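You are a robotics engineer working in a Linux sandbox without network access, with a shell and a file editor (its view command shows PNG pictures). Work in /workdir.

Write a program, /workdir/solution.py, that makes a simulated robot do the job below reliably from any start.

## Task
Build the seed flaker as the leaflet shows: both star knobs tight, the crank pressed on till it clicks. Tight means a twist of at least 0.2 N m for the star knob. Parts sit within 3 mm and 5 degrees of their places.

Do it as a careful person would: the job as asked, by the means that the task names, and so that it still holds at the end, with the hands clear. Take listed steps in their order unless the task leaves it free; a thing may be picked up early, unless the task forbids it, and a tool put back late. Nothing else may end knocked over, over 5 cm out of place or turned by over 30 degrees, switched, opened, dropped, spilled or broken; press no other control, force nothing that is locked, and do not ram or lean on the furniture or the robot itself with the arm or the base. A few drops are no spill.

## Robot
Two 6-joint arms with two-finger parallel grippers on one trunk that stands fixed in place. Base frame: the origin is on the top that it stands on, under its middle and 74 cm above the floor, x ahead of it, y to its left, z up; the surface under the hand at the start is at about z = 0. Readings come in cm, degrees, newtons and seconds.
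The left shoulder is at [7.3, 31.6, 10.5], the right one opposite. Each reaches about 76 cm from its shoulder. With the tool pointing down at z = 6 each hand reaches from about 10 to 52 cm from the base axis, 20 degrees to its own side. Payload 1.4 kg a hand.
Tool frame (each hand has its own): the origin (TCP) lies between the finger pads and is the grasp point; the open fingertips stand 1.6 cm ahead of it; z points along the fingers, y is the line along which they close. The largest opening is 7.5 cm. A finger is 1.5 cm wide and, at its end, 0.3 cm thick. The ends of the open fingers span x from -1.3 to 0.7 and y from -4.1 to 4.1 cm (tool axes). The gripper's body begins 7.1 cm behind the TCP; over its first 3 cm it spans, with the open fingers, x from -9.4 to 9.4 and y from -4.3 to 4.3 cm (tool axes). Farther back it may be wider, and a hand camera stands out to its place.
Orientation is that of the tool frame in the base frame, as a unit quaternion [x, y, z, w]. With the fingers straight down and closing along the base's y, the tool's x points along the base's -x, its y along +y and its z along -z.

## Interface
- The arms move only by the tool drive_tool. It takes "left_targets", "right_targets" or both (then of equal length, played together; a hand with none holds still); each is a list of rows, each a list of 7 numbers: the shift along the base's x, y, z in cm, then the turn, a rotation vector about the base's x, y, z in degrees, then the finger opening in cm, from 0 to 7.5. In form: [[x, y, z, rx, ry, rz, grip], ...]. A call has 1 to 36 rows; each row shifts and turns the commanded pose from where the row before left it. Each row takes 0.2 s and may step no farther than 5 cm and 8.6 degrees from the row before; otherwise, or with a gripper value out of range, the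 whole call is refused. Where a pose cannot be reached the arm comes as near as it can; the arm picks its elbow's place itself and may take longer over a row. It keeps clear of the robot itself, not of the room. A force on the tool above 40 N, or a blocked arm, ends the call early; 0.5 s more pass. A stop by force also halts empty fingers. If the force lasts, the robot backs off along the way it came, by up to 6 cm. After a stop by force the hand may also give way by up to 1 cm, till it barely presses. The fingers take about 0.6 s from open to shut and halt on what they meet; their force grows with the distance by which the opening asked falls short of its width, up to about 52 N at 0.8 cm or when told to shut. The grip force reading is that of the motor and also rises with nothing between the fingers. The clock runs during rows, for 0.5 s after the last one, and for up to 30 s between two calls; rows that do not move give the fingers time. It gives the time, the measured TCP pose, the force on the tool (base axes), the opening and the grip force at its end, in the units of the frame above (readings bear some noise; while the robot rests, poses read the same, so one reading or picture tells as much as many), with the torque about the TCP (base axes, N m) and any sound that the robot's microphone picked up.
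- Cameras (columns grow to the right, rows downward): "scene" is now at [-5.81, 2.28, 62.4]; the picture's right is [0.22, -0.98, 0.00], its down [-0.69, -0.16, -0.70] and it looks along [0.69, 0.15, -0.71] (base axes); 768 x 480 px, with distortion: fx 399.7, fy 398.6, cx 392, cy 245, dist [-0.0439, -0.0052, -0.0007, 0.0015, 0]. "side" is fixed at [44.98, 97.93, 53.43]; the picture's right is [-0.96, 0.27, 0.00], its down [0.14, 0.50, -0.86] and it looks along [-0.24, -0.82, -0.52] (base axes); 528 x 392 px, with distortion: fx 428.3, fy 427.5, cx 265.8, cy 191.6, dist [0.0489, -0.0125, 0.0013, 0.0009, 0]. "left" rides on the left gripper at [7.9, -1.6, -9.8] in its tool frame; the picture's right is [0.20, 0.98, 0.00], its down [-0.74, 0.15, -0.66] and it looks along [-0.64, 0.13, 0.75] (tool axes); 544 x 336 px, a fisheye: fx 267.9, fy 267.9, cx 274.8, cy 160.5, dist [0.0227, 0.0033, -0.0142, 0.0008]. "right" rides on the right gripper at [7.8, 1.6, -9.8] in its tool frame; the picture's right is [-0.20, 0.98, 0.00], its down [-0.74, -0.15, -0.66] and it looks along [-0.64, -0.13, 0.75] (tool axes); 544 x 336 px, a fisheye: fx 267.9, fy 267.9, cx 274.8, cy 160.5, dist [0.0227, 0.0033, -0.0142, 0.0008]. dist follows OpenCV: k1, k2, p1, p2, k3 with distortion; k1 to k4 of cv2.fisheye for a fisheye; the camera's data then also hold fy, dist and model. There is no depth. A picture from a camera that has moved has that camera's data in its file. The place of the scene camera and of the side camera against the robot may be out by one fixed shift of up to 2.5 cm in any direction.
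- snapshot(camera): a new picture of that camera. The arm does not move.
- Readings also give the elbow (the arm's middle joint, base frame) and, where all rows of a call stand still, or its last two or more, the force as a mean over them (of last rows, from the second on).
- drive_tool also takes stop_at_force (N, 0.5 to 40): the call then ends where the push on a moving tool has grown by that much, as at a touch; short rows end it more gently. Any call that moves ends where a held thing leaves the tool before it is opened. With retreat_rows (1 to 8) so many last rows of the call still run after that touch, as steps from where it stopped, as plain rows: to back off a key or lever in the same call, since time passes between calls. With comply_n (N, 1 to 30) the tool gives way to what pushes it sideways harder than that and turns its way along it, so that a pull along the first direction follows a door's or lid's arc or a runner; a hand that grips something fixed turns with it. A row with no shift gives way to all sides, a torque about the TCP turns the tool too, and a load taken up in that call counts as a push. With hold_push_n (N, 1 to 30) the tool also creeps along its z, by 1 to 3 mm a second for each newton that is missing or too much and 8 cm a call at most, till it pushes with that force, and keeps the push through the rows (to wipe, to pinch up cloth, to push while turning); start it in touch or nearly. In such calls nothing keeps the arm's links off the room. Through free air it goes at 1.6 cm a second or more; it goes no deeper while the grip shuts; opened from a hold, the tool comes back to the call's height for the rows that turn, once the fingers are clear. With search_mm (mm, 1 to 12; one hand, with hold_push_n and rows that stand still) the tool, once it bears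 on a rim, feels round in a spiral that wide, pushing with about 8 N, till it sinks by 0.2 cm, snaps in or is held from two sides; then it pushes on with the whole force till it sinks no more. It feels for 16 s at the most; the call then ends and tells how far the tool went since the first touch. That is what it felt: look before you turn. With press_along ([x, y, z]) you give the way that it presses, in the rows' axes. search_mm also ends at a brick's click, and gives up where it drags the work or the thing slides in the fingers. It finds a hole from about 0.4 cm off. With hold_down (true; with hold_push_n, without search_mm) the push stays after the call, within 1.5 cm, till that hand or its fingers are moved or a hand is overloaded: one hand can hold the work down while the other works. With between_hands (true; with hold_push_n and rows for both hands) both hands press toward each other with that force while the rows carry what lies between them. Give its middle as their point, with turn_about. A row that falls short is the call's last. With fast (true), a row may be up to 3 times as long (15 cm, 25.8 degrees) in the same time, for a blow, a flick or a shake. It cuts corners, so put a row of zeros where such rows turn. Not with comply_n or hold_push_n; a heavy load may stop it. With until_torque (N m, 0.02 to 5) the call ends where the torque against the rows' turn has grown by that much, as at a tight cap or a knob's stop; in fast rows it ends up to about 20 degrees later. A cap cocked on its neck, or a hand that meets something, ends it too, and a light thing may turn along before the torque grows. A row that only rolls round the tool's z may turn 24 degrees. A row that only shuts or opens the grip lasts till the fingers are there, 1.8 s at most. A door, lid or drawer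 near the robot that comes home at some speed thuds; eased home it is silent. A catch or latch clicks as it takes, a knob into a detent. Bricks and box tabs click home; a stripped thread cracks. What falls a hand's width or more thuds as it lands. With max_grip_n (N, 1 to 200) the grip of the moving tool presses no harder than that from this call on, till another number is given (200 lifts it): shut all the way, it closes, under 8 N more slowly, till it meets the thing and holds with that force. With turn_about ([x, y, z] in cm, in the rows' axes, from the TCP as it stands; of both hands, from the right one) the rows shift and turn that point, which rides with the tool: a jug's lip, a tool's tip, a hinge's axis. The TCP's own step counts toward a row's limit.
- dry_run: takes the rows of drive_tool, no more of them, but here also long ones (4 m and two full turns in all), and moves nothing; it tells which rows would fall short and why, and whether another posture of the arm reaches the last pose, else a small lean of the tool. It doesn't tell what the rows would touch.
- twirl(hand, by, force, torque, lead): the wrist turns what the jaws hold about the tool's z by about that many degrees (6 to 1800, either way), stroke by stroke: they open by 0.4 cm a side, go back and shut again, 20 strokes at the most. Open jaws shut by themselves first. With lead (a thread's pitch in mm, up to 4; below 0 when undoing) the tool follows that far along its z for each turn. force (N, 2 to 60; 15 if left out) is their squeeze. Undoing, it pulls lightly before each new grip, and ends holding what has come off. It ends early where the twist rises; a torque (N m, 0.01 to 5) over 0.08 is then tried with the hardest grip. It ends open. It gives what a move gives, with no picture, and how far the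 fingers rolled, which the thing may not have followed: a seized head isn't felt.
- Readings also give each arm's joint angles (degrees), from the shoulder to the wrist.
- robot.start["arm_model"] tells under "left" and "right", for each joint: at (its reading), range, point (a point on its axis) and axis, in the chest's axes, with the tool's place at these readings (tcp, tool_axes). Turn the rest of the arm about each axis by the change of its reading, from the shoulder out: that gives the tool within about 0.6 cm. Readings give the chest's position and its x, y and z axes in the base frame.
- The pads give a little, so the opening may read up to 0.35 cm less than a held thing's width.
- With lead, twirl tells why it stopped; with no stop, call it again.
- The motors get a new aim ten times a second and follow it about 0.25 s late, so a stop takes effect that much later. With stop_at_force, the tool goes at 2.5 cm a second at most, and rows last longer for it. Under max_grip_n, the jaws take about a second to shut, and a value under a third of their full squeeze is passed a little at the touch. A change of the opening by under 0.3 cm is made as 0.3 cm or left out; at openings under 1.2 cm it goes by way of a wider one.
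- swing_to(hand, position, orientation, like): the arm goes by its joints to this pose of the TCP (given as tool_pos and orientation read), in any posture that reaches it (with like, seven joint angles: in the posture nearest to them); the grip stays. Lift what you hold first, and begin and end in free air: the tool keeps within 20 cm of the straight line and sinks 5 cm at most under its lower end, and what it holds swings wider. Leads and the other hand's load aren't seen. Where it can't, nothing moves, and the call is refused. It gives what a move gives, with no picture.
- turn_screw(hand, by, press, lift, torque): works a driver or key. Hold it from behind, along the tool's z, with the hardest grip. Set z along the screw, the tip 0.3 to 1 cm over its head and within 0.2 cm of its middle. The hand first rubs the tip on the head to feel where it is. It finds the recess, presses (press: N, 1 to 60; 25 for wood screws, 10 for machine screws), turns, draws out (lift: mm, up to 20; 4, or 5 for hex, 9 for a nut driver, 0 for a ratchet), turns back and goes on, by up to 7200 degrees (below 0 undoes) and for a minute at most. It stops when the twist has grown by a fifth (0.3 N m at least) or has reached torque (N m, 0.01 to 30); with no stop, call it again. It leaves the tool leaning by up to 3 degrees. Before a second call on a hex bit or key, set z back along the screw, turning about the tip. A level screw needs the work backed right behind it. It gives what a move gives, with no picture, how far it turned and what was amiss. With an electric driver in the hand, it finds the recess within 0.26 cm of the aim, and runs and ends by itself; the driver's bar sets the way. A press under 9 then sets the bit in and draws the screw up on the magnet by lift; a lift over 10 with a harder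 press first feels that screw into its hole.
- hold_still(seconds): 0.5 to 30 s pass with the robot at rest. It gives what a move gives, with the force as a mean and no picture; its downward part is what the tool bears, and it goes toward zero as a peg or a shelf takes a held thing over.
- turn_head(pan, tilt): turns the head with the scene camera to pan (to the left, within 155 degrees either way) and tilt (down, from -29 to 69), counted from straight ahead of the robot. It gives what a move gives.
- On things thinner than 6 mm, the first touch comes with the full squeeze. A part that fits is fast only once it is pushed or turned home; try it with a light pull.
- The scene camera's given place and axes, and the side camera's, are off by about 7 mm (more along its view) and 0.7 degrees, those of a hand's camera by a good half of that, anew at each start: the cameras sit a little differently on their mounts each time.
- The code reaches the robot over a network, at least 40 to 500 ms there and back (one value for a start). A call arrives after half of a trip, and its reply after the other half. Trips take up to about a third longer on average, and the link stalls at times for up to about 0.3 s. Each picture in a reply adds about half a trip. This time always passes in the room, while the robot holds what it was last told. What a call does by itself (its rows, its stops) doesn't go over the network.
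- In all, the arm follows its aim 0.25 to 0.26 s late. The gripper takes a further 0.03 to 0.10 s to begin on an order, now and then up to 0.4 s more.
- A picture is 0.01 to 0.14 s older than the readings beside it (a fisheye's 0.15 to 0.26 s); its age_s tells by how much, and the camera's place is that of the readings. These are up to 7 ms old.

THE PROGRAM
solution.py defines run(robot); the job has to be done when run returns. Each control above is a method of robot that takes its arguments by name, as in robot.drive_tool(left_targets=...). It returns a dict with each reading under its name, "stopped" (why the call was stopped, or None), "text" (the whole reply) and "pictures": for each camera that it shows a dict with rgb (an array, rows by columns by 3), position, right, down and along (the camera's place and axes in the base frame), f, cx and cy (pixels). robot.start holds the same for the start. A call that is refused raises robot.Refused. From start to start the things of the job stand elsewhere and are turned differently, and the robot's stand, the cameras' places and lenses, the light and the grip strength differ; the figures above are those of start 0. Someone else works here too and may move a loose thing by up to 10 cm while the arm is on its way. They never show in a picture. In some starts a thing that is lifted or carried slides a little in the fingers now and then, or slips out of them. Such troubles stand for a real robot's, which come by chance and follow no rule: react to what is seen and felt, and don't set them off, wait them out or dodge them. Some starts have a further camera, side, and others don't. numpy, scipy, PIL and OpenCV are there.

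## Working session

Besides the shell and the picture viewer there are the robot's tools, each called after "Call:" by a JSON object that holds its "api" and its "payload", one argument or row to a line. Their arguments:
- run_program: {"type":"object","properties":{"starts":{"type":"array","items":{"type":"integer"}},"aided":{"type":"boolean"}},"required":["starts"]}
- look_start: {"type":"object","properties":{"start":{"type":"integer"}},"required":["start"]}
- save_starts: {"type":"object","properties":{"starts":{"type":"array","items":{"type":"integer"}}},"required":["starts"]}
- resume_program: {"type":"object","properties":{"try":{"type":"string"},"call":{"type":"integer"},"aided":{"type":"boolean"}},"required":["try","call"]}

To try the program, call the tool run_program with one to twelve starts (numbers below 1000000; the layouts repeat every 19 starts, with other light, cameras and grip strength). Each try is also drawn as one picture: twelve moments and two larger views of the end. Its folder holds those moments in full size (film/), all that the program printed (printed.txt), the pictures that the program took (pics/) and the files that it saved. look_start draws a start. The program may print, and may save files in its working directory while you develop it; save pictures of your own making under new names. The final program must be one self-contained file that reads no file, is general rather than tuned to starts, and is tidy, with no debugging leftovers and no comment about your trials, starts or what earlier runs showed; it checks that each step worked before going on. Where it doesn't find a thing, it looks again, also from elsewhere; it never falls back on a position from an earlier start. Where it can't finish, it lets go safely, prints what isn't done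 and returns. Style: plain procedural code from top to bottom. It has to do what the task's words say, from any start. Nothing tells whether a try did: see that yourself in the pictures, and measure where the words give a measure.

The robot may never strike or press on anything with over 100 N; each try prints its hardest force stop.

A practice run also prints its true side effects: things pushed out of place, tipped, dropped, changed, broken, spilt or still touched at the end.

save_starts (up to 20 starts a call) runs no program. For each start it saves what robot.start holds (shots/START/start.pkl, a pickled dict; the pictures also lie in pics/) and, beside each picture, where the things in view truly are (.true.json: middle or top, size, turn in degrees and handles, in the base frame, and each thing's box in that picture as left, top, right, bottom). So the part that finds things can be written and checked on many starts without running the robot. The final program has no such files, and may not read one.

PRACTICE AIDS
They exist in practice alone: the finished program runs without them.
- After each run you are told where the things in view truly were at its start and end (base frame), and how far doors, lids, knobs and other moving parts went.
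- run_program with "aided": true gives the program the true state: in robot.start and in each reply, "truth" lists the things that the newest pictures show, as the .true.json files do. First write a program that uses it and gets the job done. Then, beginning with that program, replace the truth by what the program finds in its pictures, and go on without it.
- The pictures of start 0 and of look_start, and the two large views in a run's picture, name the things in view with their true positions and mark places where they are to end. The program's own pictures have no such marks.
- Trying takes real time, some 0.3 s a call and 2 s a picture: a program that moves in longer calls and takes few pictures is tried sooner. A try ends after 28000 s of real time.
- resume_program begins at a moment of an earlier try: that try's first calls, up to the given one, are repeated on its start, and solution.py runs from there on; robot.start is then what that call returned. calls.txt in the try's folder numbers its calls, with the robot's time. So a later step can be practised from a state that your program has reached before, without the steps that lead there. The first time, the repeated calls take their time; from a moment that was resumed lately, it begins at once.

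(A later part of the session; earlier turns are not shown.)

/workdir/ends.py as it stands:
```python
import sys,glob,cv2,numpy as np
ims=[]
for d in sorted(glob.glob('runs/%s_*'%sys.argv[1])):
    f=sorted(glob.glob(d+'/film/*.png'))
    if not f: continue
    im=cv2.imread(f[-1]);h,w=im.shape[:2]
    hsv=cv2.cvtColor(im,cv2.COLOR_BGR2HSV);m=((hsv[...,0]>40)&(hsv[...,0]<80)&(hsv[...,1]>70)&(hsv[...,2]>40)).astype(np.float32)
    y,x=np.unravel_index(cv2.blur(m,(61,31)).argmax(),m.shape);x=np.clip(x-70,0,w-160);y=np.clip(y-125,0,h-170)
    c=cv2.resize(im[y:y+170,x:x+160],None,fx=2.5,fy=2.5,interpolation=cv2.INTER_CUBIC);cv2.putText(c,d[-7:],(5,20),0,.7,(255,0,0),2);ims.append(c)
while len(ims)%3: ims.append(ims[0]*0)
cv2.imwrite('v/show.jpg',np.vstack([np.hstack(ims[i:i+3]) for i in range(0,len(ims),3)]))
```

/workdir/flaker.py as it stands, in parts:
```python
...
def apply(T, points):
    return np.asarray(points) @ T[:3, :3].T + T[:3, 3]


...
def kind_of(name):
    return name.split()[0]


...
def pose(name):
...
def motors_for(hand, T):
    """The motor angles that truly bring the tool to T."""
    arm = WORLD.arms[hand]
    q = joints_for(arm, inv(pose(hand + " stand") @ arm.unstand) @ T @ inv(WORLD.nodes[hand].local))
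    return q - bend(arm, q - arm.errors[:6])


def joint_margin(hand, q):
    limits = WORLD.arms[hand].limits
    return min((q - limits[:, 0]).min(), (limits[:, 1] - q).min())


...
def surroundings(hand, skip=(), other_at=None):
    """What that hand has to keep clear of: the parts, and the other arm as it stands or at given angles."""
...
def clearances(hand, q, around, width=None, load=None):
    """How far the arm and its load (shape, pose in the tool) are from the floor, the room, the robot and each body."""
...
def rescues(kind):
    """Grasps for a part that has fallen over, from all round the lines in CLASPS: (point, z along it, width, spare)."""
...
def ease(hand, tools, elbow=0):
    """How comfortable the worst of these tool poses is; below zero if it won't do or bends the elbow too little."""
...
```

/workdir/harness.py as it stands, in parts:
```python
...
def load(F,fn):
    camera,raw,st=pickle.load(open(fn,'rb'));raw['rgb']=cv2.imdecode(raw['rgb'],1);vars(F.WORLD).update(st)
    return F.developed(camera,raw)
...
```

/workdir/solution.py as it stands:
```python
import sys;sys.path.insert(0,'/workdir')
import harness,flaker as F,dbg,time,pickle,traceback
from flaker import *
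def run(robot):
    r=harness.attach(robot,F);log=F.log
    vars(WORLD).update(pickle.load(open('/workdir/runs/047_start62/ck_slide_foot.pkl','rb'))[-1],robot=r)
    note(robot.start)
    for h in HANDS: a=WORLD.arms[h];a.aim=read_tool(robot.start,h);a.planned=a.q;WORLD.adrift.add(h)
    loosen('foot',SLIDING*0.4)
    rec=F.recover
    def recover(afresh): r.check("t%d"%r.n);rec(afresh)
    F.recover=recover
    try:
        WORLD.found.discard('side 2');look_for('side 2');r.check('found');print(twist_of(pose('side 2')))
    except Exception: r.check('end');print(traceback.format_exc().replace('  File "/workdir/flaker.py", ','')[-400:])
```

```bash
cd /workdir; tail -25 runs/051_start62/log.txt | cut -c1-170; cat > t34.py <<'E'
import pickle,sys,numpy as np,flaker as F,time
from collections import Counter
np.set_printoptions(precision=2,suppress=True,linewidth=170)
n,st=pickle.load(open(sys.argv[1],'rb'));vars(F.WORLD).update(st);W=F.WORLD
name=sys.argv[2];hand=sys.argv[3]
print(F.pose(name),W.arms[hand].points[0],[(t.T[:2,3],t.half) for t in W.trays])
ar=F.surroundings(hand,[name],[]);names=['floor','room','self']+sorted(W.found-{name})
for g in F.GRASPS[F.kind_of(name)]+F.rescues(F.kind_of(name)):
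    t=F.pose(name)@g.T
    if t[2,2]>-0.3: continue
    q=F.motors_for(hand,t);c=F.clearances(hand,q,ar,g.width+g.spare)
    print(g.width,F.apply(t,F.UP),t[:3,2],'m%.0f'%F.joint_margin(hand,q),'e%.2f'%F.ease(hand,[t,F.at(z=5)@t]),c[:3],names[3+c[3:].argmin()],c[3:].min().round(2))
E
python3 t34.py runs/051_start62/ck_found.pkl 'side 2' left | head -70
```

```text
11     side 2  q0.85 c0.92 s0 a5 
11     side 2  q0.83 c0.97 s0 a14 
11     side 2  q0.83 c0.93 s0 a24 
11 look for side 2 [51.98 53.12  0.  ] 61 7.047359219013215 [ 51.81  46.82   1.84 -60.63  81.13  75.45]
12 drive_tool {'left_targets': 18} t=310 ([41.07, 52.96, 11.14], [0.2, -0.1, 1.0], 7.51)  
12 arrived 0.3
13 pic left
13     side 2  q0.92 c0.98 s0 a32 
13 votes {('side 2', 0): 0, ('side 2', 180): np.float64(0.005282941721511931)}
14 drive_tool {'left_targets': 16} t=315 ([46.04, 52.71, 13.44], [-1.8, -1.8, -1.6], 7.51)  
14 arrived 0.3
15 pic left
15     side 2  q0.85 c0.98 s0 a36 
15 votes {('side 2', 0): 0, ('side 2', 180): np.float64(0.2136611675476314)}
16 drive_tool {'left_targets': 7} t=318 ([41.28, 48.95, 10.31], [3.8, 2.7, 1.4], 7.51)  
16 arrived 0.4
17 pic left
17     side 2  q0.84 c0.98 s0 a23 
17 votes {('side 2', 0): 0, ('side 2', 180): np.float64(0.22603496246680435)}
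18 drive_tool {'left_targets': 20} t=324 ([45.91, 49.25, 13.25], [-0.1, 0.2, 1.6], 7.51)  
18 arrived 0.4
19 pic left
19     side 2  q0.84 c0.98 s0 a47 
19 votes {('side 2', 0): 0, ('side 2', 180): np.float64(1.008314622959926)}
19 CHECK found
[[ 0.22  0.97  0.06 51.88]
 [ 0.   -0.07  1.   46.76]
 [ 0.98 -0.22 -0.02  1.76]
 [ 0.    0.    0.    1.  ]] [ 6.01 29.99  6.42] [(array([37., 48.]), array([15.5, 14.3])), (array([ 37.5 , -12.75]), array([15.5, 16.8]))]
2.59 [49.07 56.27  2.36] [-0.19 -0.77 -0.61] m-42 e-1.00 [-2.14  4.5   4.5 ] panel 1 -3.06
2.59 [49.07 56.27  2.36] [-0.21 -0.64 -0.74] m-37 e-1.00 [-0.71  4.5   4.5 ] panel 1 -3.2
2.59 [49.07 56.27  2.36] [-0.22 -0.5  -0.84] m-31 e-1.00 [-1.03  4.5   4.5 ] panel 1 -2.8
2.59 [49.07 56.27  2.36] [-0.23 -0.34 -0.91] m-27 e-1.00 [-1.16  4.5   4.5 ] panel 2 -1.06
2.59 [49.07 56.27  2.36] [-0.23 -0.18 -0.96] m-22 e-1.00 [-1.09  3.35  4.5 ] panel 2 -0.97
2.59 [49.07 56.27  2.36] [-0.22 -0.   -0.98] m-18 e-1.00 [-0.94  1.61  4.5 ] panel 1 -0.35
2.59 [49.07 56.27  2.36] [-0.21  0.17 -0.96] m-14 e-1.00 [-0.58 -0.12  4.5 ] panel 2 -0.14
2.59 [49.07 56.27  2.36] [-0.19  0.34 -0.92] m-14 e-1.00 [-0.05 -1.85  4.5 ] panel 2 0.18
2.59 [49.07 56.27  2.36] [-0.16  0.5  -0.85] m-14 e-1.00 [ 0.59 -3.57  4.5 ] panel 2 -0.28
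2.59 [49.07 56.27  2.36] [-0.23 -0.34 -0.91] m-30 e-1.00 [-1.16  2.03  4.5 ] panel 2 -1.2
2.59 [49.07 56.27  2.36] [-0.23 -0.18 -0.96] m-25 e-1.00 [-0.57  0.18  4.5 ] panel 2 -0.18
2.59 [55.88 55.81  0.82] [-0.19 -0.77 -0.61] m-39 e-1.00 [-3.5   3.07  4.5 ] panel 2 -3.49
2.59 [55.88 55.81  0.82] [-0.21 -0.64 -0.74] m-34 e-1.00 [-2.26  2.42  4.5 ] panel 1 -2.9
2.59 [55.88 55.81  0.82] [-0.22 -0.5  -0.84] m-29 e-1.00 [-2.79  1.78  4.5 ] panel 2 -2.37
2.59 [55.88 55.81  0.82] [-0.23 -0.34 -0.91] m-24 e-1.00 [-3.11  1.09  4.5 ] panel 2 -3.19
2.59 [55.88 55.81  0.82] [-0.23 -0.18 -0.96] m-20 e-1.00 [-3.25  0.32  4.5 ] panel 2 -1.93
2.59 [55.88 55.81  0.82] [-0.22 -0.   -0.98] m-16 e-1.00 [-3.31 -0.71  4.5 ] panel 2 -0.24
2.59 [55.88 55.81  0.82] [-0.21  0.17 -0.96] m-14 e-1.00 [-3.15 -2.3   4.5 ] panel 2 -0.74
2.59 [55.88 55.81  0.82] [-0.19  0.34 -0.92] m-14 e-1.00 [-2.82 -3.84  4.5 ] side 1 -1.14
2.59 [55.88 55.81  0.82] [-0.16  0.5  -0.85] m-14 e-1.00 [-2.35 -5.36  4.5 ] side 1 -1.4
2.59 [55.88 55.81  0.82] [-0.23 -0.34 -0.91] m-26 e-1.00 [-3.53 -0.32  4.5 ] panel 2 -2.99
2.59 [55.88 55.81  0.82] [-0.23 -0.18 -0.96] m-22 e-1.00 [-3.13 -1.9   4.5 ] panel 2 -1.23
```

```bash
cd /workdir; ls runs/051_start62/pics runs/051_start62/film; grep -n "def side_shape" -A32 src/20_shapes.py
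```

```text
runs/051_start62/film:
00_216s.png
01_216s.png
02_232s.png
03_232s.png
04_251s.png
05_251s.png
06_270s.png
07_270s.png
08_310s.png
09_310s.png
10_325s.png
11_325s.png

runs/051_start62/pics:
086_left.json
086_left.png
088_left.json
088_left.png
092_left.json
092_left.png
095_left.json
095_left.png
097_left.json
097_left.png
100_left.json
100_left.png
102_left.json
102_left.png
104_left.json
104_left.png
106_left.json
106_left.png
127:def side_shape():
128-    """Its grooves are in the face towards +x."""
129-    shape = new_shape()
130-    t, w, h, notch, floor, deep = 0.7, 4.79, 11.5, 7.55, 5.5, 0.25
131-    n0, n1, g0, g1 = NOTCH_Y - 0.55, NOTCH_Y + 0.55, GROOVE_Y - 0.26, GROOVE_Y + 0.26
132-    add_rectangle(shape, (-t, t), (-n0, n0), h, 0.45)
133-    for s in (-1, 1):
134-        add_path(shape, [(-t, s * 2.4, 0), (-t, s * w, 0), (t, s * w, 0), (t, s * 2.4, 0)], False, 0.35)
135-        add_path(shape, [(x, s * y, h) for x, y in ((-t, n1), (t, n1), (t, g0), (deep, g0), (deep, g1),
136-                                                    (t, g1), (t, w), (-t, w))])
137-        add_rectangle(shape, (-t, t), (s * n0, s * n1), notch, 0.5)
138-        add_path(shape, [(t, s * y, z) for y, z in ((g0, h), (g0, floor), (g1, floor), (g1, h))], False, 0.6)
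139-        for x, (y, z) in product((-t, t), ((w, 0), (n0, notch), (n1, notch))):
140-            shape["edges"].append(line((x, s * y, z), (x, s * y, h), 0.55))
141-        for x, ys in ((t, (n1, g0)), (deep, (n1, w)), (t, (g1, w))):
142-            add_solid(shape, corners((-t, x), s * np.array(ys), (floor - 1, h)), "wood" if x == deep else None)
143-    for y, zs in ((w, (0, floor)), (g0, (floor - 1, notch)), (n0, (notch - 1, h))):
144-        add_solid(shape, corners((-t, t), (-y, y), zs), "wood")
145-    add_lathe(shape, at(), [(h, 0.26), (13.15, 0.26)], [], None)
146-    return finished(shape, 360, [(0, 90), (0, -90), (90, 0), (-90, 0)])
147-
148-
149-def roller_shape(end):
150-    """Its axis is x, and its shaft ends at -5.2 and at end."""
151-    shape = new_shape()
152-    add_lathe(shape, ALONG_X, [(-3.14, 1.59), (3.14, 1.59)], [0, 1], "steel")
153-    add_lathe(shape, ALONG_X, [(-5.2, 0.47), (-3.14, 0.47)], [0], "steel")
154-    add_lathe(shape, ALONG_X, [(3.14, 0.47), (end, 0.47)], [1], "steel")
155-    return finished(shape, 360 if end > 5.2 else 180)
156-
157-
158-def block_shape():
159-    shape = new_shape()
```

```bash
cd /workdir; ./final; python3 lint.py solution.py; cmp solution.py frozen/final_c.py && echo same; cp -r src frozen/src_c14a
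```

```text
unused top ['run']
lines 2590 long []
same
```

Call:
{"api": "run_program", "payload": {
  "starts": [71,72,73,74,75,76]
}}

```text
start 71: the program ran to its end; ended at 853 s after 306 calls; force stops 0; side effects: none; picture: runs/052_start71/film.png
truly, at the start (base frame, cm): flaker foot middle [41.1, 25.5, 1.3], turned 19.0 degrees; flaker side middle [44.5, 50.5, 7.0], turned -90.0 degrees; guard panel middle [42.0, 60.2, 3.4], turned -90.0 degrees; bearing block middle [33.0, 49.0, 1.9], turned -90.0 degrees; bearing block middle [27.0, 49.0, 1.9], turned -90.0 degrees; flaker side middle [44.5, 44.0, 7.0], turned 90.0 degrees; guard panel middle [47.5, 60.2, 3.4], turned -90.0 degrees; bearing block middle [33.0, 43.2, 1.9], turned -90.0 degrees; bearing block middle [27.0, 43.2, 1.9], turned -90.0 degrees; long roller middle [26.5, 0.6, 2.0], turned 0.0 degrees; short roller middle [33.2, 2.0, 2.0], turned 0.0 degrees; flaker top middle [30.5, 59.5, 1.9], turned -90.0 degrees; seed hopper middle [50.0, -18.1, 4.0], turned -48.0 degrees; hopper lid middle [34.8, -17.0, 2.1], turned -90.0 degrees; flake drawer middle [44.4, -6.0, 2.2], turned -90.0 degrees; star knob middle [26.0, -12.5, 1.2], turned -90.0 degrees
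truly, at the end (base frame, cm): flaker foot middle [33.5, 24.1, 1.3], turned -58.0 degrees; flaker side middle [31.4, 27.6, 7.6], turned -58.0 degrees; guard panel middle [42.0, 60.3, 3.4], turned -90.0 degrees; bearing block middle [40.8, 43.5, 1.2], turned -45.0 degrees; bearing block middle [30.0, 26.7, 10.9], turned -58.0 degrees; flaker side middle [35.6, 20.7, 7.6], turned 122.0 degrees; guard panel middle [47.5, 60.3, 3.4], turned -90.0 degrees; bearing block middle [32.8, 28.5, 10.9], turned -59.0 degrees; bearing block middle [37.1, 21.5, 10.9], turned -58.0 degrees; long roller middle [32.8, 22.1, 9.0], turned 32.0 degrees; short roller middle [34.9, 25.1, 9.0], turned -148.0 degrees; flaker top middle [30.5, 59.5, 1.9], turned -90.0 degrees; seed hopper middle [50.0, -18.1, 4.0], turned -48.0 degrees; hopper lid middle [34.8, -17.0, 2.1], turned -90.0 degrees; flake drawer middle [44.4, -6.0, 2.2], turned -90.0 degrees; star knob middle [26.0, -12.5, 1.2], turned -90.0 degrees
Trying again, as the block 3 isn't where it was.
Trying again, as the fingers didn't close well on the block 4.
Trying again, as the fingers didn't close well on the block 4.
Trying again, as the fingers didn't close well on the block 4.
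Trying again, as the fingers didn't close well on the block 4.
Trying again, as the fingers didn't close well on the block 4.
Trying again, as the fingers didn't close well on the block 4.
Trying again, as the fingers didn't close well on the block 4.
Trying again, as the fingers didn't close well on the block 4.
Gave up: the fingers didn't close well on the block 4. Not fitted: block 4, panel 1, panel 2, top, knob 1, knob 2, crank, drawer, hopper, lid.

start 72: the program ran to its end; ended at 2215 s after 888 calls; force stops 0; side effects: none; picture: runs/052_start72/film.png
truly, at the start (base frame, cm): flaker foot middle [35.7, 24.9, 1.3], turned 128.0 degrees; flaker side middle [39.1, 50.3, 7.0], turned -90.0 degrees; guard panel middle [36.6, 60.0, 3.4], turned -90.0 degrees; bearing block middle [27.6, 48.8, 1.9], turned -90.0 degrees; bearing block middle [21.6, 48.8, 1.9], turned -90.0 degrees; flaker side middle [39.1, 43.8, 7.0], turned 90.0 degrees; guard panel middle [42.1, 60.0, 3.4], turned -90.0 degrees; bearing block middle [27.6, 43.0, 1.9], turned -90.0 degrees; bearing block middle [21.6, 43.0, 1.9], turned -90.0 degrees; long roller middle [21.5, 0.6, 2.0], turned 0.0 degrees; short roller middle [28.2, 2.0, 2.0], turned 0.0 degrees; flaker top middle [25.1, 59.3, 1.9], turned -90.0 degrees; seed hopper middle [42.0, -20.1, 3.9], turned -79.0 degrees; hopper lid middle [29.8, -17.0, 2.1], turned -90.0 degrees; flake drawer middle [39.4, -6.0, 2.2], turned -90.0 degrees; star knob middle [21.0, -12.5, 1.2], turned -90.0 degrees
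truly, at the end (base frame, cm): flaker foot middle [31.7, 24.2, 1.3], turned -55.0 degrees; flaker side middle [29.4, 27.5, 7.6], turned -55.0 degrees; guard panel middle [34.9, 26.5, 9.4], turned 126.0 degrees; bearing block middle [28.1, 26.5, 10.9], turned -55.0 degrees; bearing block middle [32.8, 20.0, 10.9], turned -55.0 degrees; flaker side middle [34.1, 21.0, 7.6], turned 125.0 degrees; guard panel middle [28.6, 22.0, 9.4], turned 126.0 degrees; bearing block middle [30.8, 28.4, 10.9], turned -55.0 degrees; bearing block middle [35.5, 22.0, 10.9], turned -55.0 degrees; long roller middle [31.3, 22.1, 9.0], turned -144.0 degrees; short roller middle [33.1, 25.2, 9.0], turned 36.0 degrees; flaker top middle [31.8, 24.2, 13.0], turned 126.0 degrees; seed hopper middle [31.9, 24.2, 16.2], turned -94.0 degrees; hopper lid middle [32.0, 24.2, 20.7], turned -55.0 degrees; flake drawer middle [30.8, 23.6, 4.4], turned -54.0 degrees; star knob middle [29.4, 27.5, 14.3], turned -34.0 degrees
Trying again, as an arm was stopped while lifting the side 1: the side 1 has slipped.
Trying again, as the block 3 isn't where it was.
The knob 1 is tight at 0.34 N m.
The knob 2 is tight at 0.36 N m.
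Trying again, as an arm was stopped while on its way: stopped in row 6 (left hand): the held thing left the tool; the commanded pose is now the measured one.
The crank has clicked on.
Trying again, as an arm was stopped while lifting the drawer: stopped in row 5 (left hand): the held thing left the tool; the commanded pose is now the measured one.
Trying again, as an arm was stopped while lifting the hopper: stopped in row 5 (left hand): the held thing left the tool; the commanded pose is now the measured one.
The seed flaker is built.

start 73: the program ran to its end; ended at 2256 s after 976 calls; force stops 0; side effects: none; picture: runs/052_start73/film.png
truly, at the start (base frame, cm): flaker foot middle [38.7, 21.9, 1.3], turned -102.0 degrees; flaker side middle [44.3, 45.9, 7.0], turned -91.0 degrees; guard panel middle [41.9, 55.7, 3.4], turned -91.0 degrees; bearing block middle [32.8, 44.6, 1.9], turned -91.0 degrees; bearing block middle [26.8, 44.6, 1.9], turned -91.0 degrees; flaker side middle [44.2, 40.3, 7.0], turned 89.0 degrees; guard panel middle [47.4, 55.7, 3.4], turned -91.0 degrees; bearing block middle [32.7, 38.8, 1.9], turned -91.0 degrees; bearing block middle [26.7, 38.8, 1.9], turned -91.0 degrees; long roller middle [26.5, -4.4, 2.0], turned 0.0 degrees; short roller middle [33.2, -3.0, 2.0], turned 0.0 degrees; flaker top middle [30.4, 55.1, 1.9], turned -91.0 degrees; seed hopper middle [46.0, -22.5, 3.9], turned -90.0 degrees; hopper lid middle [34.8, -22.0, 2.1], turned -90.0 degrees; flake drawer middle [44.4, -11.0, 2.2], turned -90.0 degrees; star knob middle [26.0, -17.5, 1.2], turned -90.0 degrees
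truly, at the end (base frame, cm): flaker foot middle [33.0, 18.2, 1.3], turned -70.0 degrees; flaker side middle [31.6, 21.9, 7.6], turned -69.0 degrees; guard panel middle [36.7, 19.6, 9.4], turned 111.0 degrees; bearing block middle [30.1, 21.3, 11.0], turned -69.0 degrees; bearing block middle [32.9, 13.8, 11.0], turned -70.0 degrees; flaker side middle [34.4, 14.4, 7.6], turned 110.0 degrees; guard panel middle [29.4, 16.9, 9.4], turned 111.0 degrees; bearing block middle [33.1, 22.5, 10.9], turned -69.0 degrees; bearing block middle [36.0, 15.0, 10.9], turned -70.0 degrees; long roller middle [32.0, 16.3, 9.0], turned -159.0 degrees; short roller middle [34.6, 18.8, 9.0], turned 21.0 degrees; flaker top middle [33.1, 18.1, 13.0], turned -69.0 degrees; seed hopper middle [33.1, 18.1, 16.2], turned 112.0 degrees; hopper lid middle [33.2, 18.1, 20.7], turned -68.0 degrees; flake drawer middle [32.0, 17.8, 4.4], turned -69.0 degrees; star knob middle [34.4, 14.4, 14.3], turned 7.0 degrees
The knob 1 is tight at 0.34 N m.
The knob 2 is tight at 0.34 N m.
Trying again, as the crank doesn't go in.
The crank has clicked on.
The seed flaker is built.

start 74: the program ran to its end; ended at 1810 s after 753 calls; force stops 0; side effects: none; picture: runs/052_start74/film.png
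truly, at the start (base frame, cm): flaker foot middle [39.1, 31.0, 1.3], turned -102.0 degrees; flaker side middle [44.5, 55.5, 7.0], turned -90.0 degrees; guard panel middle [42.0, 65.2, 3.4], turned -90.0 degrees; bearing block middle [33.0, 54.0, 1.9], turned -90.0 degrees; bearing block middle [27.0, 54.0, 1.9], turned -90.0 degrees; flaker side middle [44.5, 49.0, 7.0], turned 90.0 degrees; guard panel middle [47.5, 65.2, 3.4], turned -90.0 degrees; bearing block middle [33.0, 48.2, 1.9], turned -90.0 degrees; bearing block middle [27.0, 48.2, 1.9], turned -90.0 degrees; long roller middle [26.5, 5.6, 2.0], turned 0.0 degrees; short roller middle [33.2, 7.0, 2.0], turned 0.0 degrees; flaker top middle [30.5, 64.5, 1.9], turned -90.0 degrees; seed hopper middle [47.6, -15.3, 3.9], turned 63.0 degrees; hopper lid middle [34.8, -12.0, 2.1], turned -90.0 degrees; flake drawer middle [44.4, -1.0, 2.2], turned -90.0 degrees; star knob middle [26.0, -7.5, 1.2], turned -90.0 degrees
truly, at the end (base frame, cm): flaker foot middle [32.6, 28.7, 1.3], turned -54.0 degrees; flaker side middle [30.2, 31.9, 7.6], turned -54.0 degrees; guard panel middle [35.8, 31.0, 9.4], turned 126.0 degrees; bearing block middle [28.9, 30.9, 10.9], turned -54.0 degrees; bearing block middle [33.6, 24.5, 10.9], turned -55.0 degrees; flaker side middle [34.9, 25.5, 7.6], turned 125.0 degrees; guard panel middle [29.5, 26.5, 9.4], turned 126.0 degrees; bearing block middle [31.6, 32.8, 10.9], turned -54.0 degrees; bearing block middle [36.3, 26.4, 10.9], turned -54.0 degrees; long roller middle [32.1, 26.6, 9.0], turned -144.0 degrees; short roller middle [33.9, 29.6, 9.0], turned 37.0 degrees; flaker top middle [32.6, 28.8, 13.0], turned -53.0 degrees; seed hopper middle [32.7, 28.8, 16.2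], turned 129.0 degrees; hopper lid middle [32.7, 28.7, 20.7], turned -25.0 degrees; flake drawer middle [31.6, 28.1, 4.4], turned -54.0 degrees; star knob middle [30.2, 31.9, 14.3], turned -29.0 degrees
The knob 1 is tight at 0.34 N m.
The knob 2 is tight at 0.33 N m.
The crank has clicked on.
The seed flaker is built.

start 75: the program ran to its end; ended at 2520 s after 860 calls; force stops 0; side effects: none; picture: runs/052_start75/film.png
truly, at the start (base frame, cm): flaker foot middle [36.4, 24.3, 1.3], turned -70.0 degrees; flaker side middle [38.7, 48.6, 7.0], turned -91.0 degrees; guard panel middle [36.4, 58.4, 3.4], turned -91.0 degrees; bearing block middle [27.2, 47.4, 1.9], turned -91.0 degrees; bearing block middle [21.2, 47.5, 1.9], turned -91.0 degrees; flaker side middle [38.6, 42.1, 7.0], turned 89.0 degrees; guard panel middle [41.9, 58.3, 3.4], turned -91.0 degrees; bearing block middle [27.1, 41.6, 1.9], turned -91.0 degrees; bearing block middle [21.1, 41.7, 1.9], turned -91.0 degrees; long roller middle [21.5, 0.6, 2.0], turned 0.0 degrees; short roller middle [28.2, 2.0, 2.0], turned 0.0 degrees; flaker top middle [24.9, 57.9, 1.9], turned -91.0 degrees; seed hopper middle [41.0, -17.5, 3.9], turned -90.0 degrees; hopper lid middle [29.8, -17.0, 2.1], turned -90.0 degrees; flake drawer middle [39.4, -6.0, 2.2], turned -90.0 degrees; star knob middle [21.0, -12.5, 1.2], turned -90.0 degrees
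truly, at the end (base frame, cm): flaker foot middle [33.9, 23.6, 1.3], turned -63.0 degrees; flaker side middle [32.1, 27.1, 7.6], turned -63.0 degrees; guard panel middle [37.4, 25.4, 9.4], turned 118.0 degrees; bearing block middle [30.6, 26.4, 10.9], turned -63.0 degrees; bearing block middle [34.3, 19.3, 10.9], turned -63.0 degrees; flaker side middle [35.8, 20.1, 7.6], turned 117.0 degrees; guard panel middle [30.5, 21.9, 9.4], turned 118.0 degrees; bearing block middle [33.5, 27.8, 10.9], turned -63.0 degrees; bearing block middle [37.2, 20.8, 10.9], turned -63.0 degrees; long roller middle [33.2, 21.6, 9.0], turned -152.0 degrees; short roller middle [35.4, 24.3, 9.0], turned 28.0 degrees; flaker top middle [34.0, 23.6, 13.0], turned -63.0 degrees; seed hopper middle [33.9, 23.6, 16.2], turned -95.0 degrees; hopper lid middle [33.8, 23.7, 20.7], turned -35.0 degrees; flake drawer middle [32.9, 23.1, 4.4], turned -63.0 degrees; star knob middle [32.1, 27.1, 14.3], turned -11.0 degrees
Trying again, as the long roller lies where no hand can take it.
Trying again, as the right arm finds no clear way.
The knob 1 is tight at 0.35 N m.
Trying again, as the knob 2 isn't where it was.
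The knob 2 is tight at 0.37 N m.
Trying again, as the crank isn't where it was.
The crank has clicked on.
The seed flaker is built.

start 76: the program ran to its end; ended at 1899 s after 795 calls; force stops 0; side effects: none; picture: runs/052_start76/film.png
truly, at the start (base frame, cm): flaker foot middle [40.7, 20.4, 1.3], turned 85.0 degrees; flaker side middle [44.5, 45.5, 7.0], turned -90.0 degrees; guard panel middle [42.0, 55.2, 3.4], turned -90.0 degrees; bearing block middle [33.0, 44.0, 1.9], turned -90.0 degrees; bearing block middle [27.0, 44.0, 1.9], turned -90.0 degrees; flaker side middle [44.5, 39.0, 7.0], turned 90.0 degrees; guard panel middle [47.5, 55.2, 3.4], turned -90.0 degrees; bearing block middle [33.0, 38.2, 1.9], turned -90.0 degrees; bearing block middle [27.0, 38.2, 1.9], turned -90.0 degrees; long roller middle [26.5, -4.4, 2.0], turned 0.0 degrees; short roller middle [33.2, -3.0, 2.0], turned 0.0 degrees; flaker top middle [30.5, 54.5, 1.9], turned -90.0 degrees; seed hopper middle [49.7, -21.7, 3.9], turned -171.0 degrees; hopper lid middle [34.8, -22.0, 2.1], turned -90.0 degrees; flake drawer middle [44.4, -11.0, 2.2], turned -90.0 degrees; star knob middle [26.0, -17.5, 1.2], turned -90.0 degrees
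truly, at the end (base frame, cm): flaker foot middle [29.7, 17.1, 1.3], turned -77.0 degrees; flaker side middle [28.7, 21.0, 7.6], turned -77.0 degrees; guard panel middle [33.4, 18.1, 9.4], turned 104.0 degrees; bearing block middle [29.0, 12.8, 10.9], turned -77.0 degrees; bearing block middle [27.1, 20.7, 10.9], turned -77.0 degrees; flaker side middle [30.6, 13.2, 7.6], turned 103.0 degrees; guard panel middle [25.9, 16.3, 9.4], turned 104.0 degrees; bearing block middle [32.3, 13.6, 10.9], turned -77.0 degrees; bearing block middle [30.4, 21.4, 10.9], turned -76.0 degrees; long roller middle [28.4, 15.4, 9.0], turned -166.0 degrees; short roller middle [31.3, 17.5, 9.0], turned 14.0 degrees; flaker top middle [29.6, 17.1, 13.0], turned -76.0 degrees; seed hopper middle [29.7, 17.1, 16.2], turned -130.0 degrees; hopper lid middle [29.8, 17.1, 20.7], turned -78.0 degrees; flake drawer middle [28.6, 16.9, 4.4], turned -77.0 degrees; star knob middle [28.7, 21.1, 14.3], turned 57.0 degrees
The knob 1 is tight at 0.33 N m.
The knob 2 is tight at 0.31 N m.
The crank has clicked on.
The seed flaker is built.
```

```bash
cd /workdir; python3 ends.py 052; grep -n "" runs/052_start71/calls.txt | sed -n '175,310p' | cut -c1-150; ls runs/052_start71/pics | tail -60 | tr '\n' ' '; cat pics.py
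```

```text
175:175 463.4 s drive_tool
176:176 465.8 s drive_tool
177:177 468.2 s drive_tool
178:178 470.7 s drive_tool
179:179 472.5 s drive_tool
180:180 475.1 s drive_tool
181:181 476.1 s drive_tool
182:182 477.8 s drive_tool
183:183 477.9 s snapshot
184:184 478.2 s snapshot
185:185 484.9 s drive_tool
186:186 485.0 s snapshot
187:187 487.4 s drive_tool
188:188 488.8 s drive_tool
189:189 490.5 s drive_tool
190:190 496.3 s drive_tool
191:191 503.6 s drive_tool
192:192 503.7 s snapshot
193:193 510.1 s drive_tool
194:194 510.2 s snapshot
195:195 519.0 s drive_tool
196:196 521.5 s drive_tool
197:197 521.6 s snapshot
198:198 521.9 s snapshot
199:199 524.0 s drive_tool
200:200 526.4 s drive_tool
201:201 527.2 s drive_tool
202:202 528.8 s drive_tool
203:203 528.9 s snapshot
204:204 529.2 s snapshot
205:205 536.2 s drive_tool
206:206 536.4 s snapshot
207:207 542.5 s drive_tool
208:208 548.8 s drive_tool
209:209 554.5 s drive_tool
210:210 554.6 s snapshot
211:211 560.2 s drive_tool
212:212 560.4 s snapshot
213:213 566.7 s drive_tool
214:214 566.8 s snapshot
215:215 570.6 s drive_tool
216:216 570.7 s snapshot
217:217 591.0 s drive_tool
218:218 591.1 s snapshot
219:219 593.6 s drive_tool
220:220 594.6 s drive_tool
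221:221 596.2 s drive_tool
222:222 602.6 s drive_tool
223:223 602.7 s snapshot
224:224 608.7 s drive_tool
225:225 608.8 s snapshot
226:226 613.7 s drive_tool
227:227 616.1 s drive_tool
228:228 616.3 s snapshot
229:229 616.6 s snapshot
230:230 619.2 s drive_tool
231:231 621.0 s drive_tool
232:232 623.6 s drive_tool
233:233 624.6 s drive_tool
234:234 626.2 s drive_tool
235:235 626.4 s snapshot
236:236 626.7 s snapshot
237:237 635.8 s drive_tool
238:238 635.9 s snapshot
239:239 638.5 s drive_tool
240:240 638.6 s snapshot
241:241 641.0 s drive_tool
242:242 643.0 s drive_tool
243:243 648.3 s drive_tool
244:244 655.2 s drive_tool
245:245 664.2 s drive_tool
246:246 664.3 s snapshot
247:247 666.9 s drive_tool
248:248 667.0 s snapshot
249:249 669.3 s drive_tool
250:250 671.3 s drive_tool
251:251 678.2 s drive_tool
252:252 680.2 s drive_tool
253:253 689.5 s drive_tool
254:254 689.6 s snapshot
255:255 692.0 s drive_tool
256:256 693.8 s drive_tool
257:257 695.8 s drive_tool
258:258 702.3 s drive_tool
259:259 711.0 s drive_tool
260:260 711.1 s snapshot
261:261 713.6 s drive_tool
262:262 713.8 s snapshot
263:263 716.1 s drive_tool
264:264 718.1 s drive_tool
265:265 724.6 s drive_tool
266:266 726.6 s drive_tool
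267:267 735.4 s drive_tool
268:268 735.5 s snapshot
269:269 738.1 s drive_tool
270:270 738.2 s snapshot
271:271 740.6 s drive_tool
272:272 742.4 s drive_tool
273:273 744.4 s drive_tool
274:274 751.4 s drive_tool
275:275 760.7 s drive_tool
276:276 760.8 s snapshot
277:277 763.2 s drive_tool
278:278 765.0 s drive_tool
279:279 771.0 s drive_tool
280:280 773.1 s drive_tool
281:281 782.3 s drive_tool
282:282 782.4 s snapshot
283:283 785.0 s drive_tool
284:284 785.1 s snapshot
285:285 787.4 s drive_tool
286:286 789.4 s drive_tool
287:287 791.5 s drive_tool
288:288 798.2 s drive_tool
289:289 807.4 s drive_tool
290:290 808.2 s drive_tool
291:291 808.3 s snapshot
292:292 810.7 s drive_tool
293:293 812.5 s drive_tool
294:294 819.4 s drive_tool
295:295 821.5 s drive_tool
296:296 830.7 s drive_tool
297:297 831.7 s drive_tool
298:298 831.8 s snapshot
299:299 835.3 s drive_tool
300:300 835.4 s snapshot
301:301 838.1 s drive_tool
302:302 838.2 s snapshot
303:303 840.6 s drive_tool
304:304 842.6 s drive_tool
305:305 850.6 s drive_tool
306:306 852.6 s drive_tool
236_left.json 236_left.png 237_right.json 237_right.png 239_left.json 239_left.png 244_left.json 244_left.png 246_left.json 246_left.png 248_left.json 248_left.png 250_left.json 250_left.png 253_left.json 253_left.png 258_left.json 258_left.png 260_right.json 260_right.png 263_left.json 263_left.png 264_right.json 264_right.png 271_left.json 271_left.png 272_right.json 272_right.png 274_left.json 274_left.png 276_left.json 276_left.png 283_left.json 283_left.png 285_left.json 285_left.png 291_left.json 291_left.png 298_left.json 298_left.png 300_left.json 300_left.png 306_left.json 306_left.png 308_left.json 308_left.png 315_left.json 315_left.png 322_left.json 322_left.png 324_left.json 324_left.png 331_left.json 331_left.png 339_left.json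 339_left.png 341_left.json 341_left.png 343_left.json 343_left.png import sys,glob,cv2,numpy as np
run=sorted(glob.glob(f"runs/{sys.argv[1]}*"),key=len)[0];ims=[]
for n in sys.argv[2:]:
    f=glob.glob(f'{run}/pics/{int(n):03d}_*.png')[0];im=cv2.imread(f)
    if 'scene' not in f: im=cv2.rotate(im,cv2.ROTATE_180)
    im=cv2.resize(im,(544,336));im=np.clip(im*(200/np.percentile(im,90)),0,255).astype(np.uint8)
    cv2.putText(im,f.split('/')[-1][:-4],(4,16),0,0.55,(255,0,0),2);ims.append(im)
ims+=[ims[0]*0]*(-len(ims)%3)
cv2.imwrite('v/show.jpg',np.vstack([np.hstack(ims[i:i+3]) for i in range(0,len(ims),3)]))
```

View /workdir/v/show.jpg

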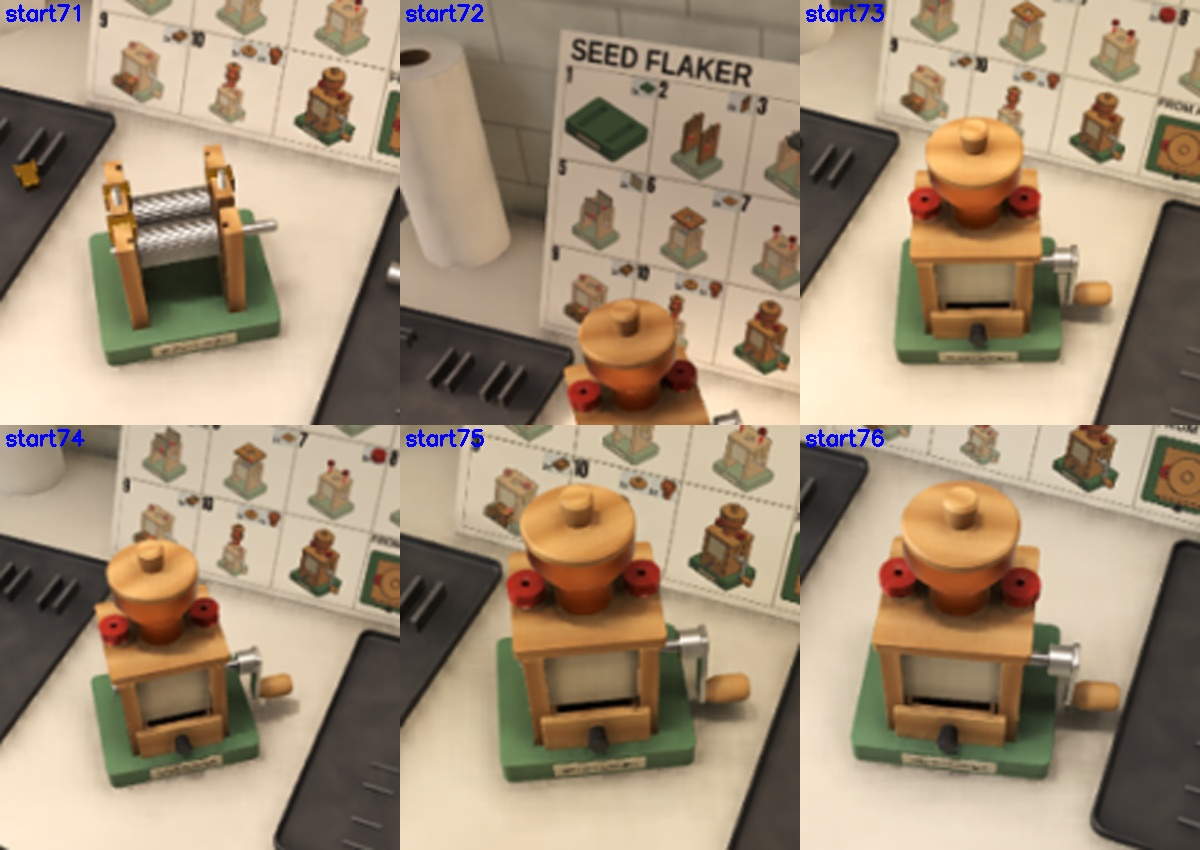

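```bash
cd /workdir; python3 pics.py 052_start71 244 246 248 250 253 274 276 283 285 300 324 343; sed -n '158,175p' src/20_shapes.py
```

```text
def block_shape():
    shape = new_shape()
    add_box(shape, (-0.69, 0.69), (-0.49, 0.49), (0, 3), "brass", 0.25)
    for s in (-1, 1):
        add_box(shape, (s * 0.79, s * 1.03), (-0.785, 0.785), (1.48, 3), "brass", 0.25)
    return finished(shape, 180, [(90, 0), (0, 90), (180, 0)])


def panel_shape():
    shape = new_shape()
    add_box(shape, (-3.7, 3.7), (-0.2, 0.2), (0, 6), "cream", 0.35)
    shape["edges"] = [rows[(rows[:, 2] > 0) | (np.abs(rows[:, 0]) > 2.4)] for rows in shape["edges"]]
    return finished(shape, 180, [(90, 0)])


def top_shape():
    shape = new_shape()
    add_rounded_rims(shape, 5.2, 4.8, 0.45, (0, 1))
```

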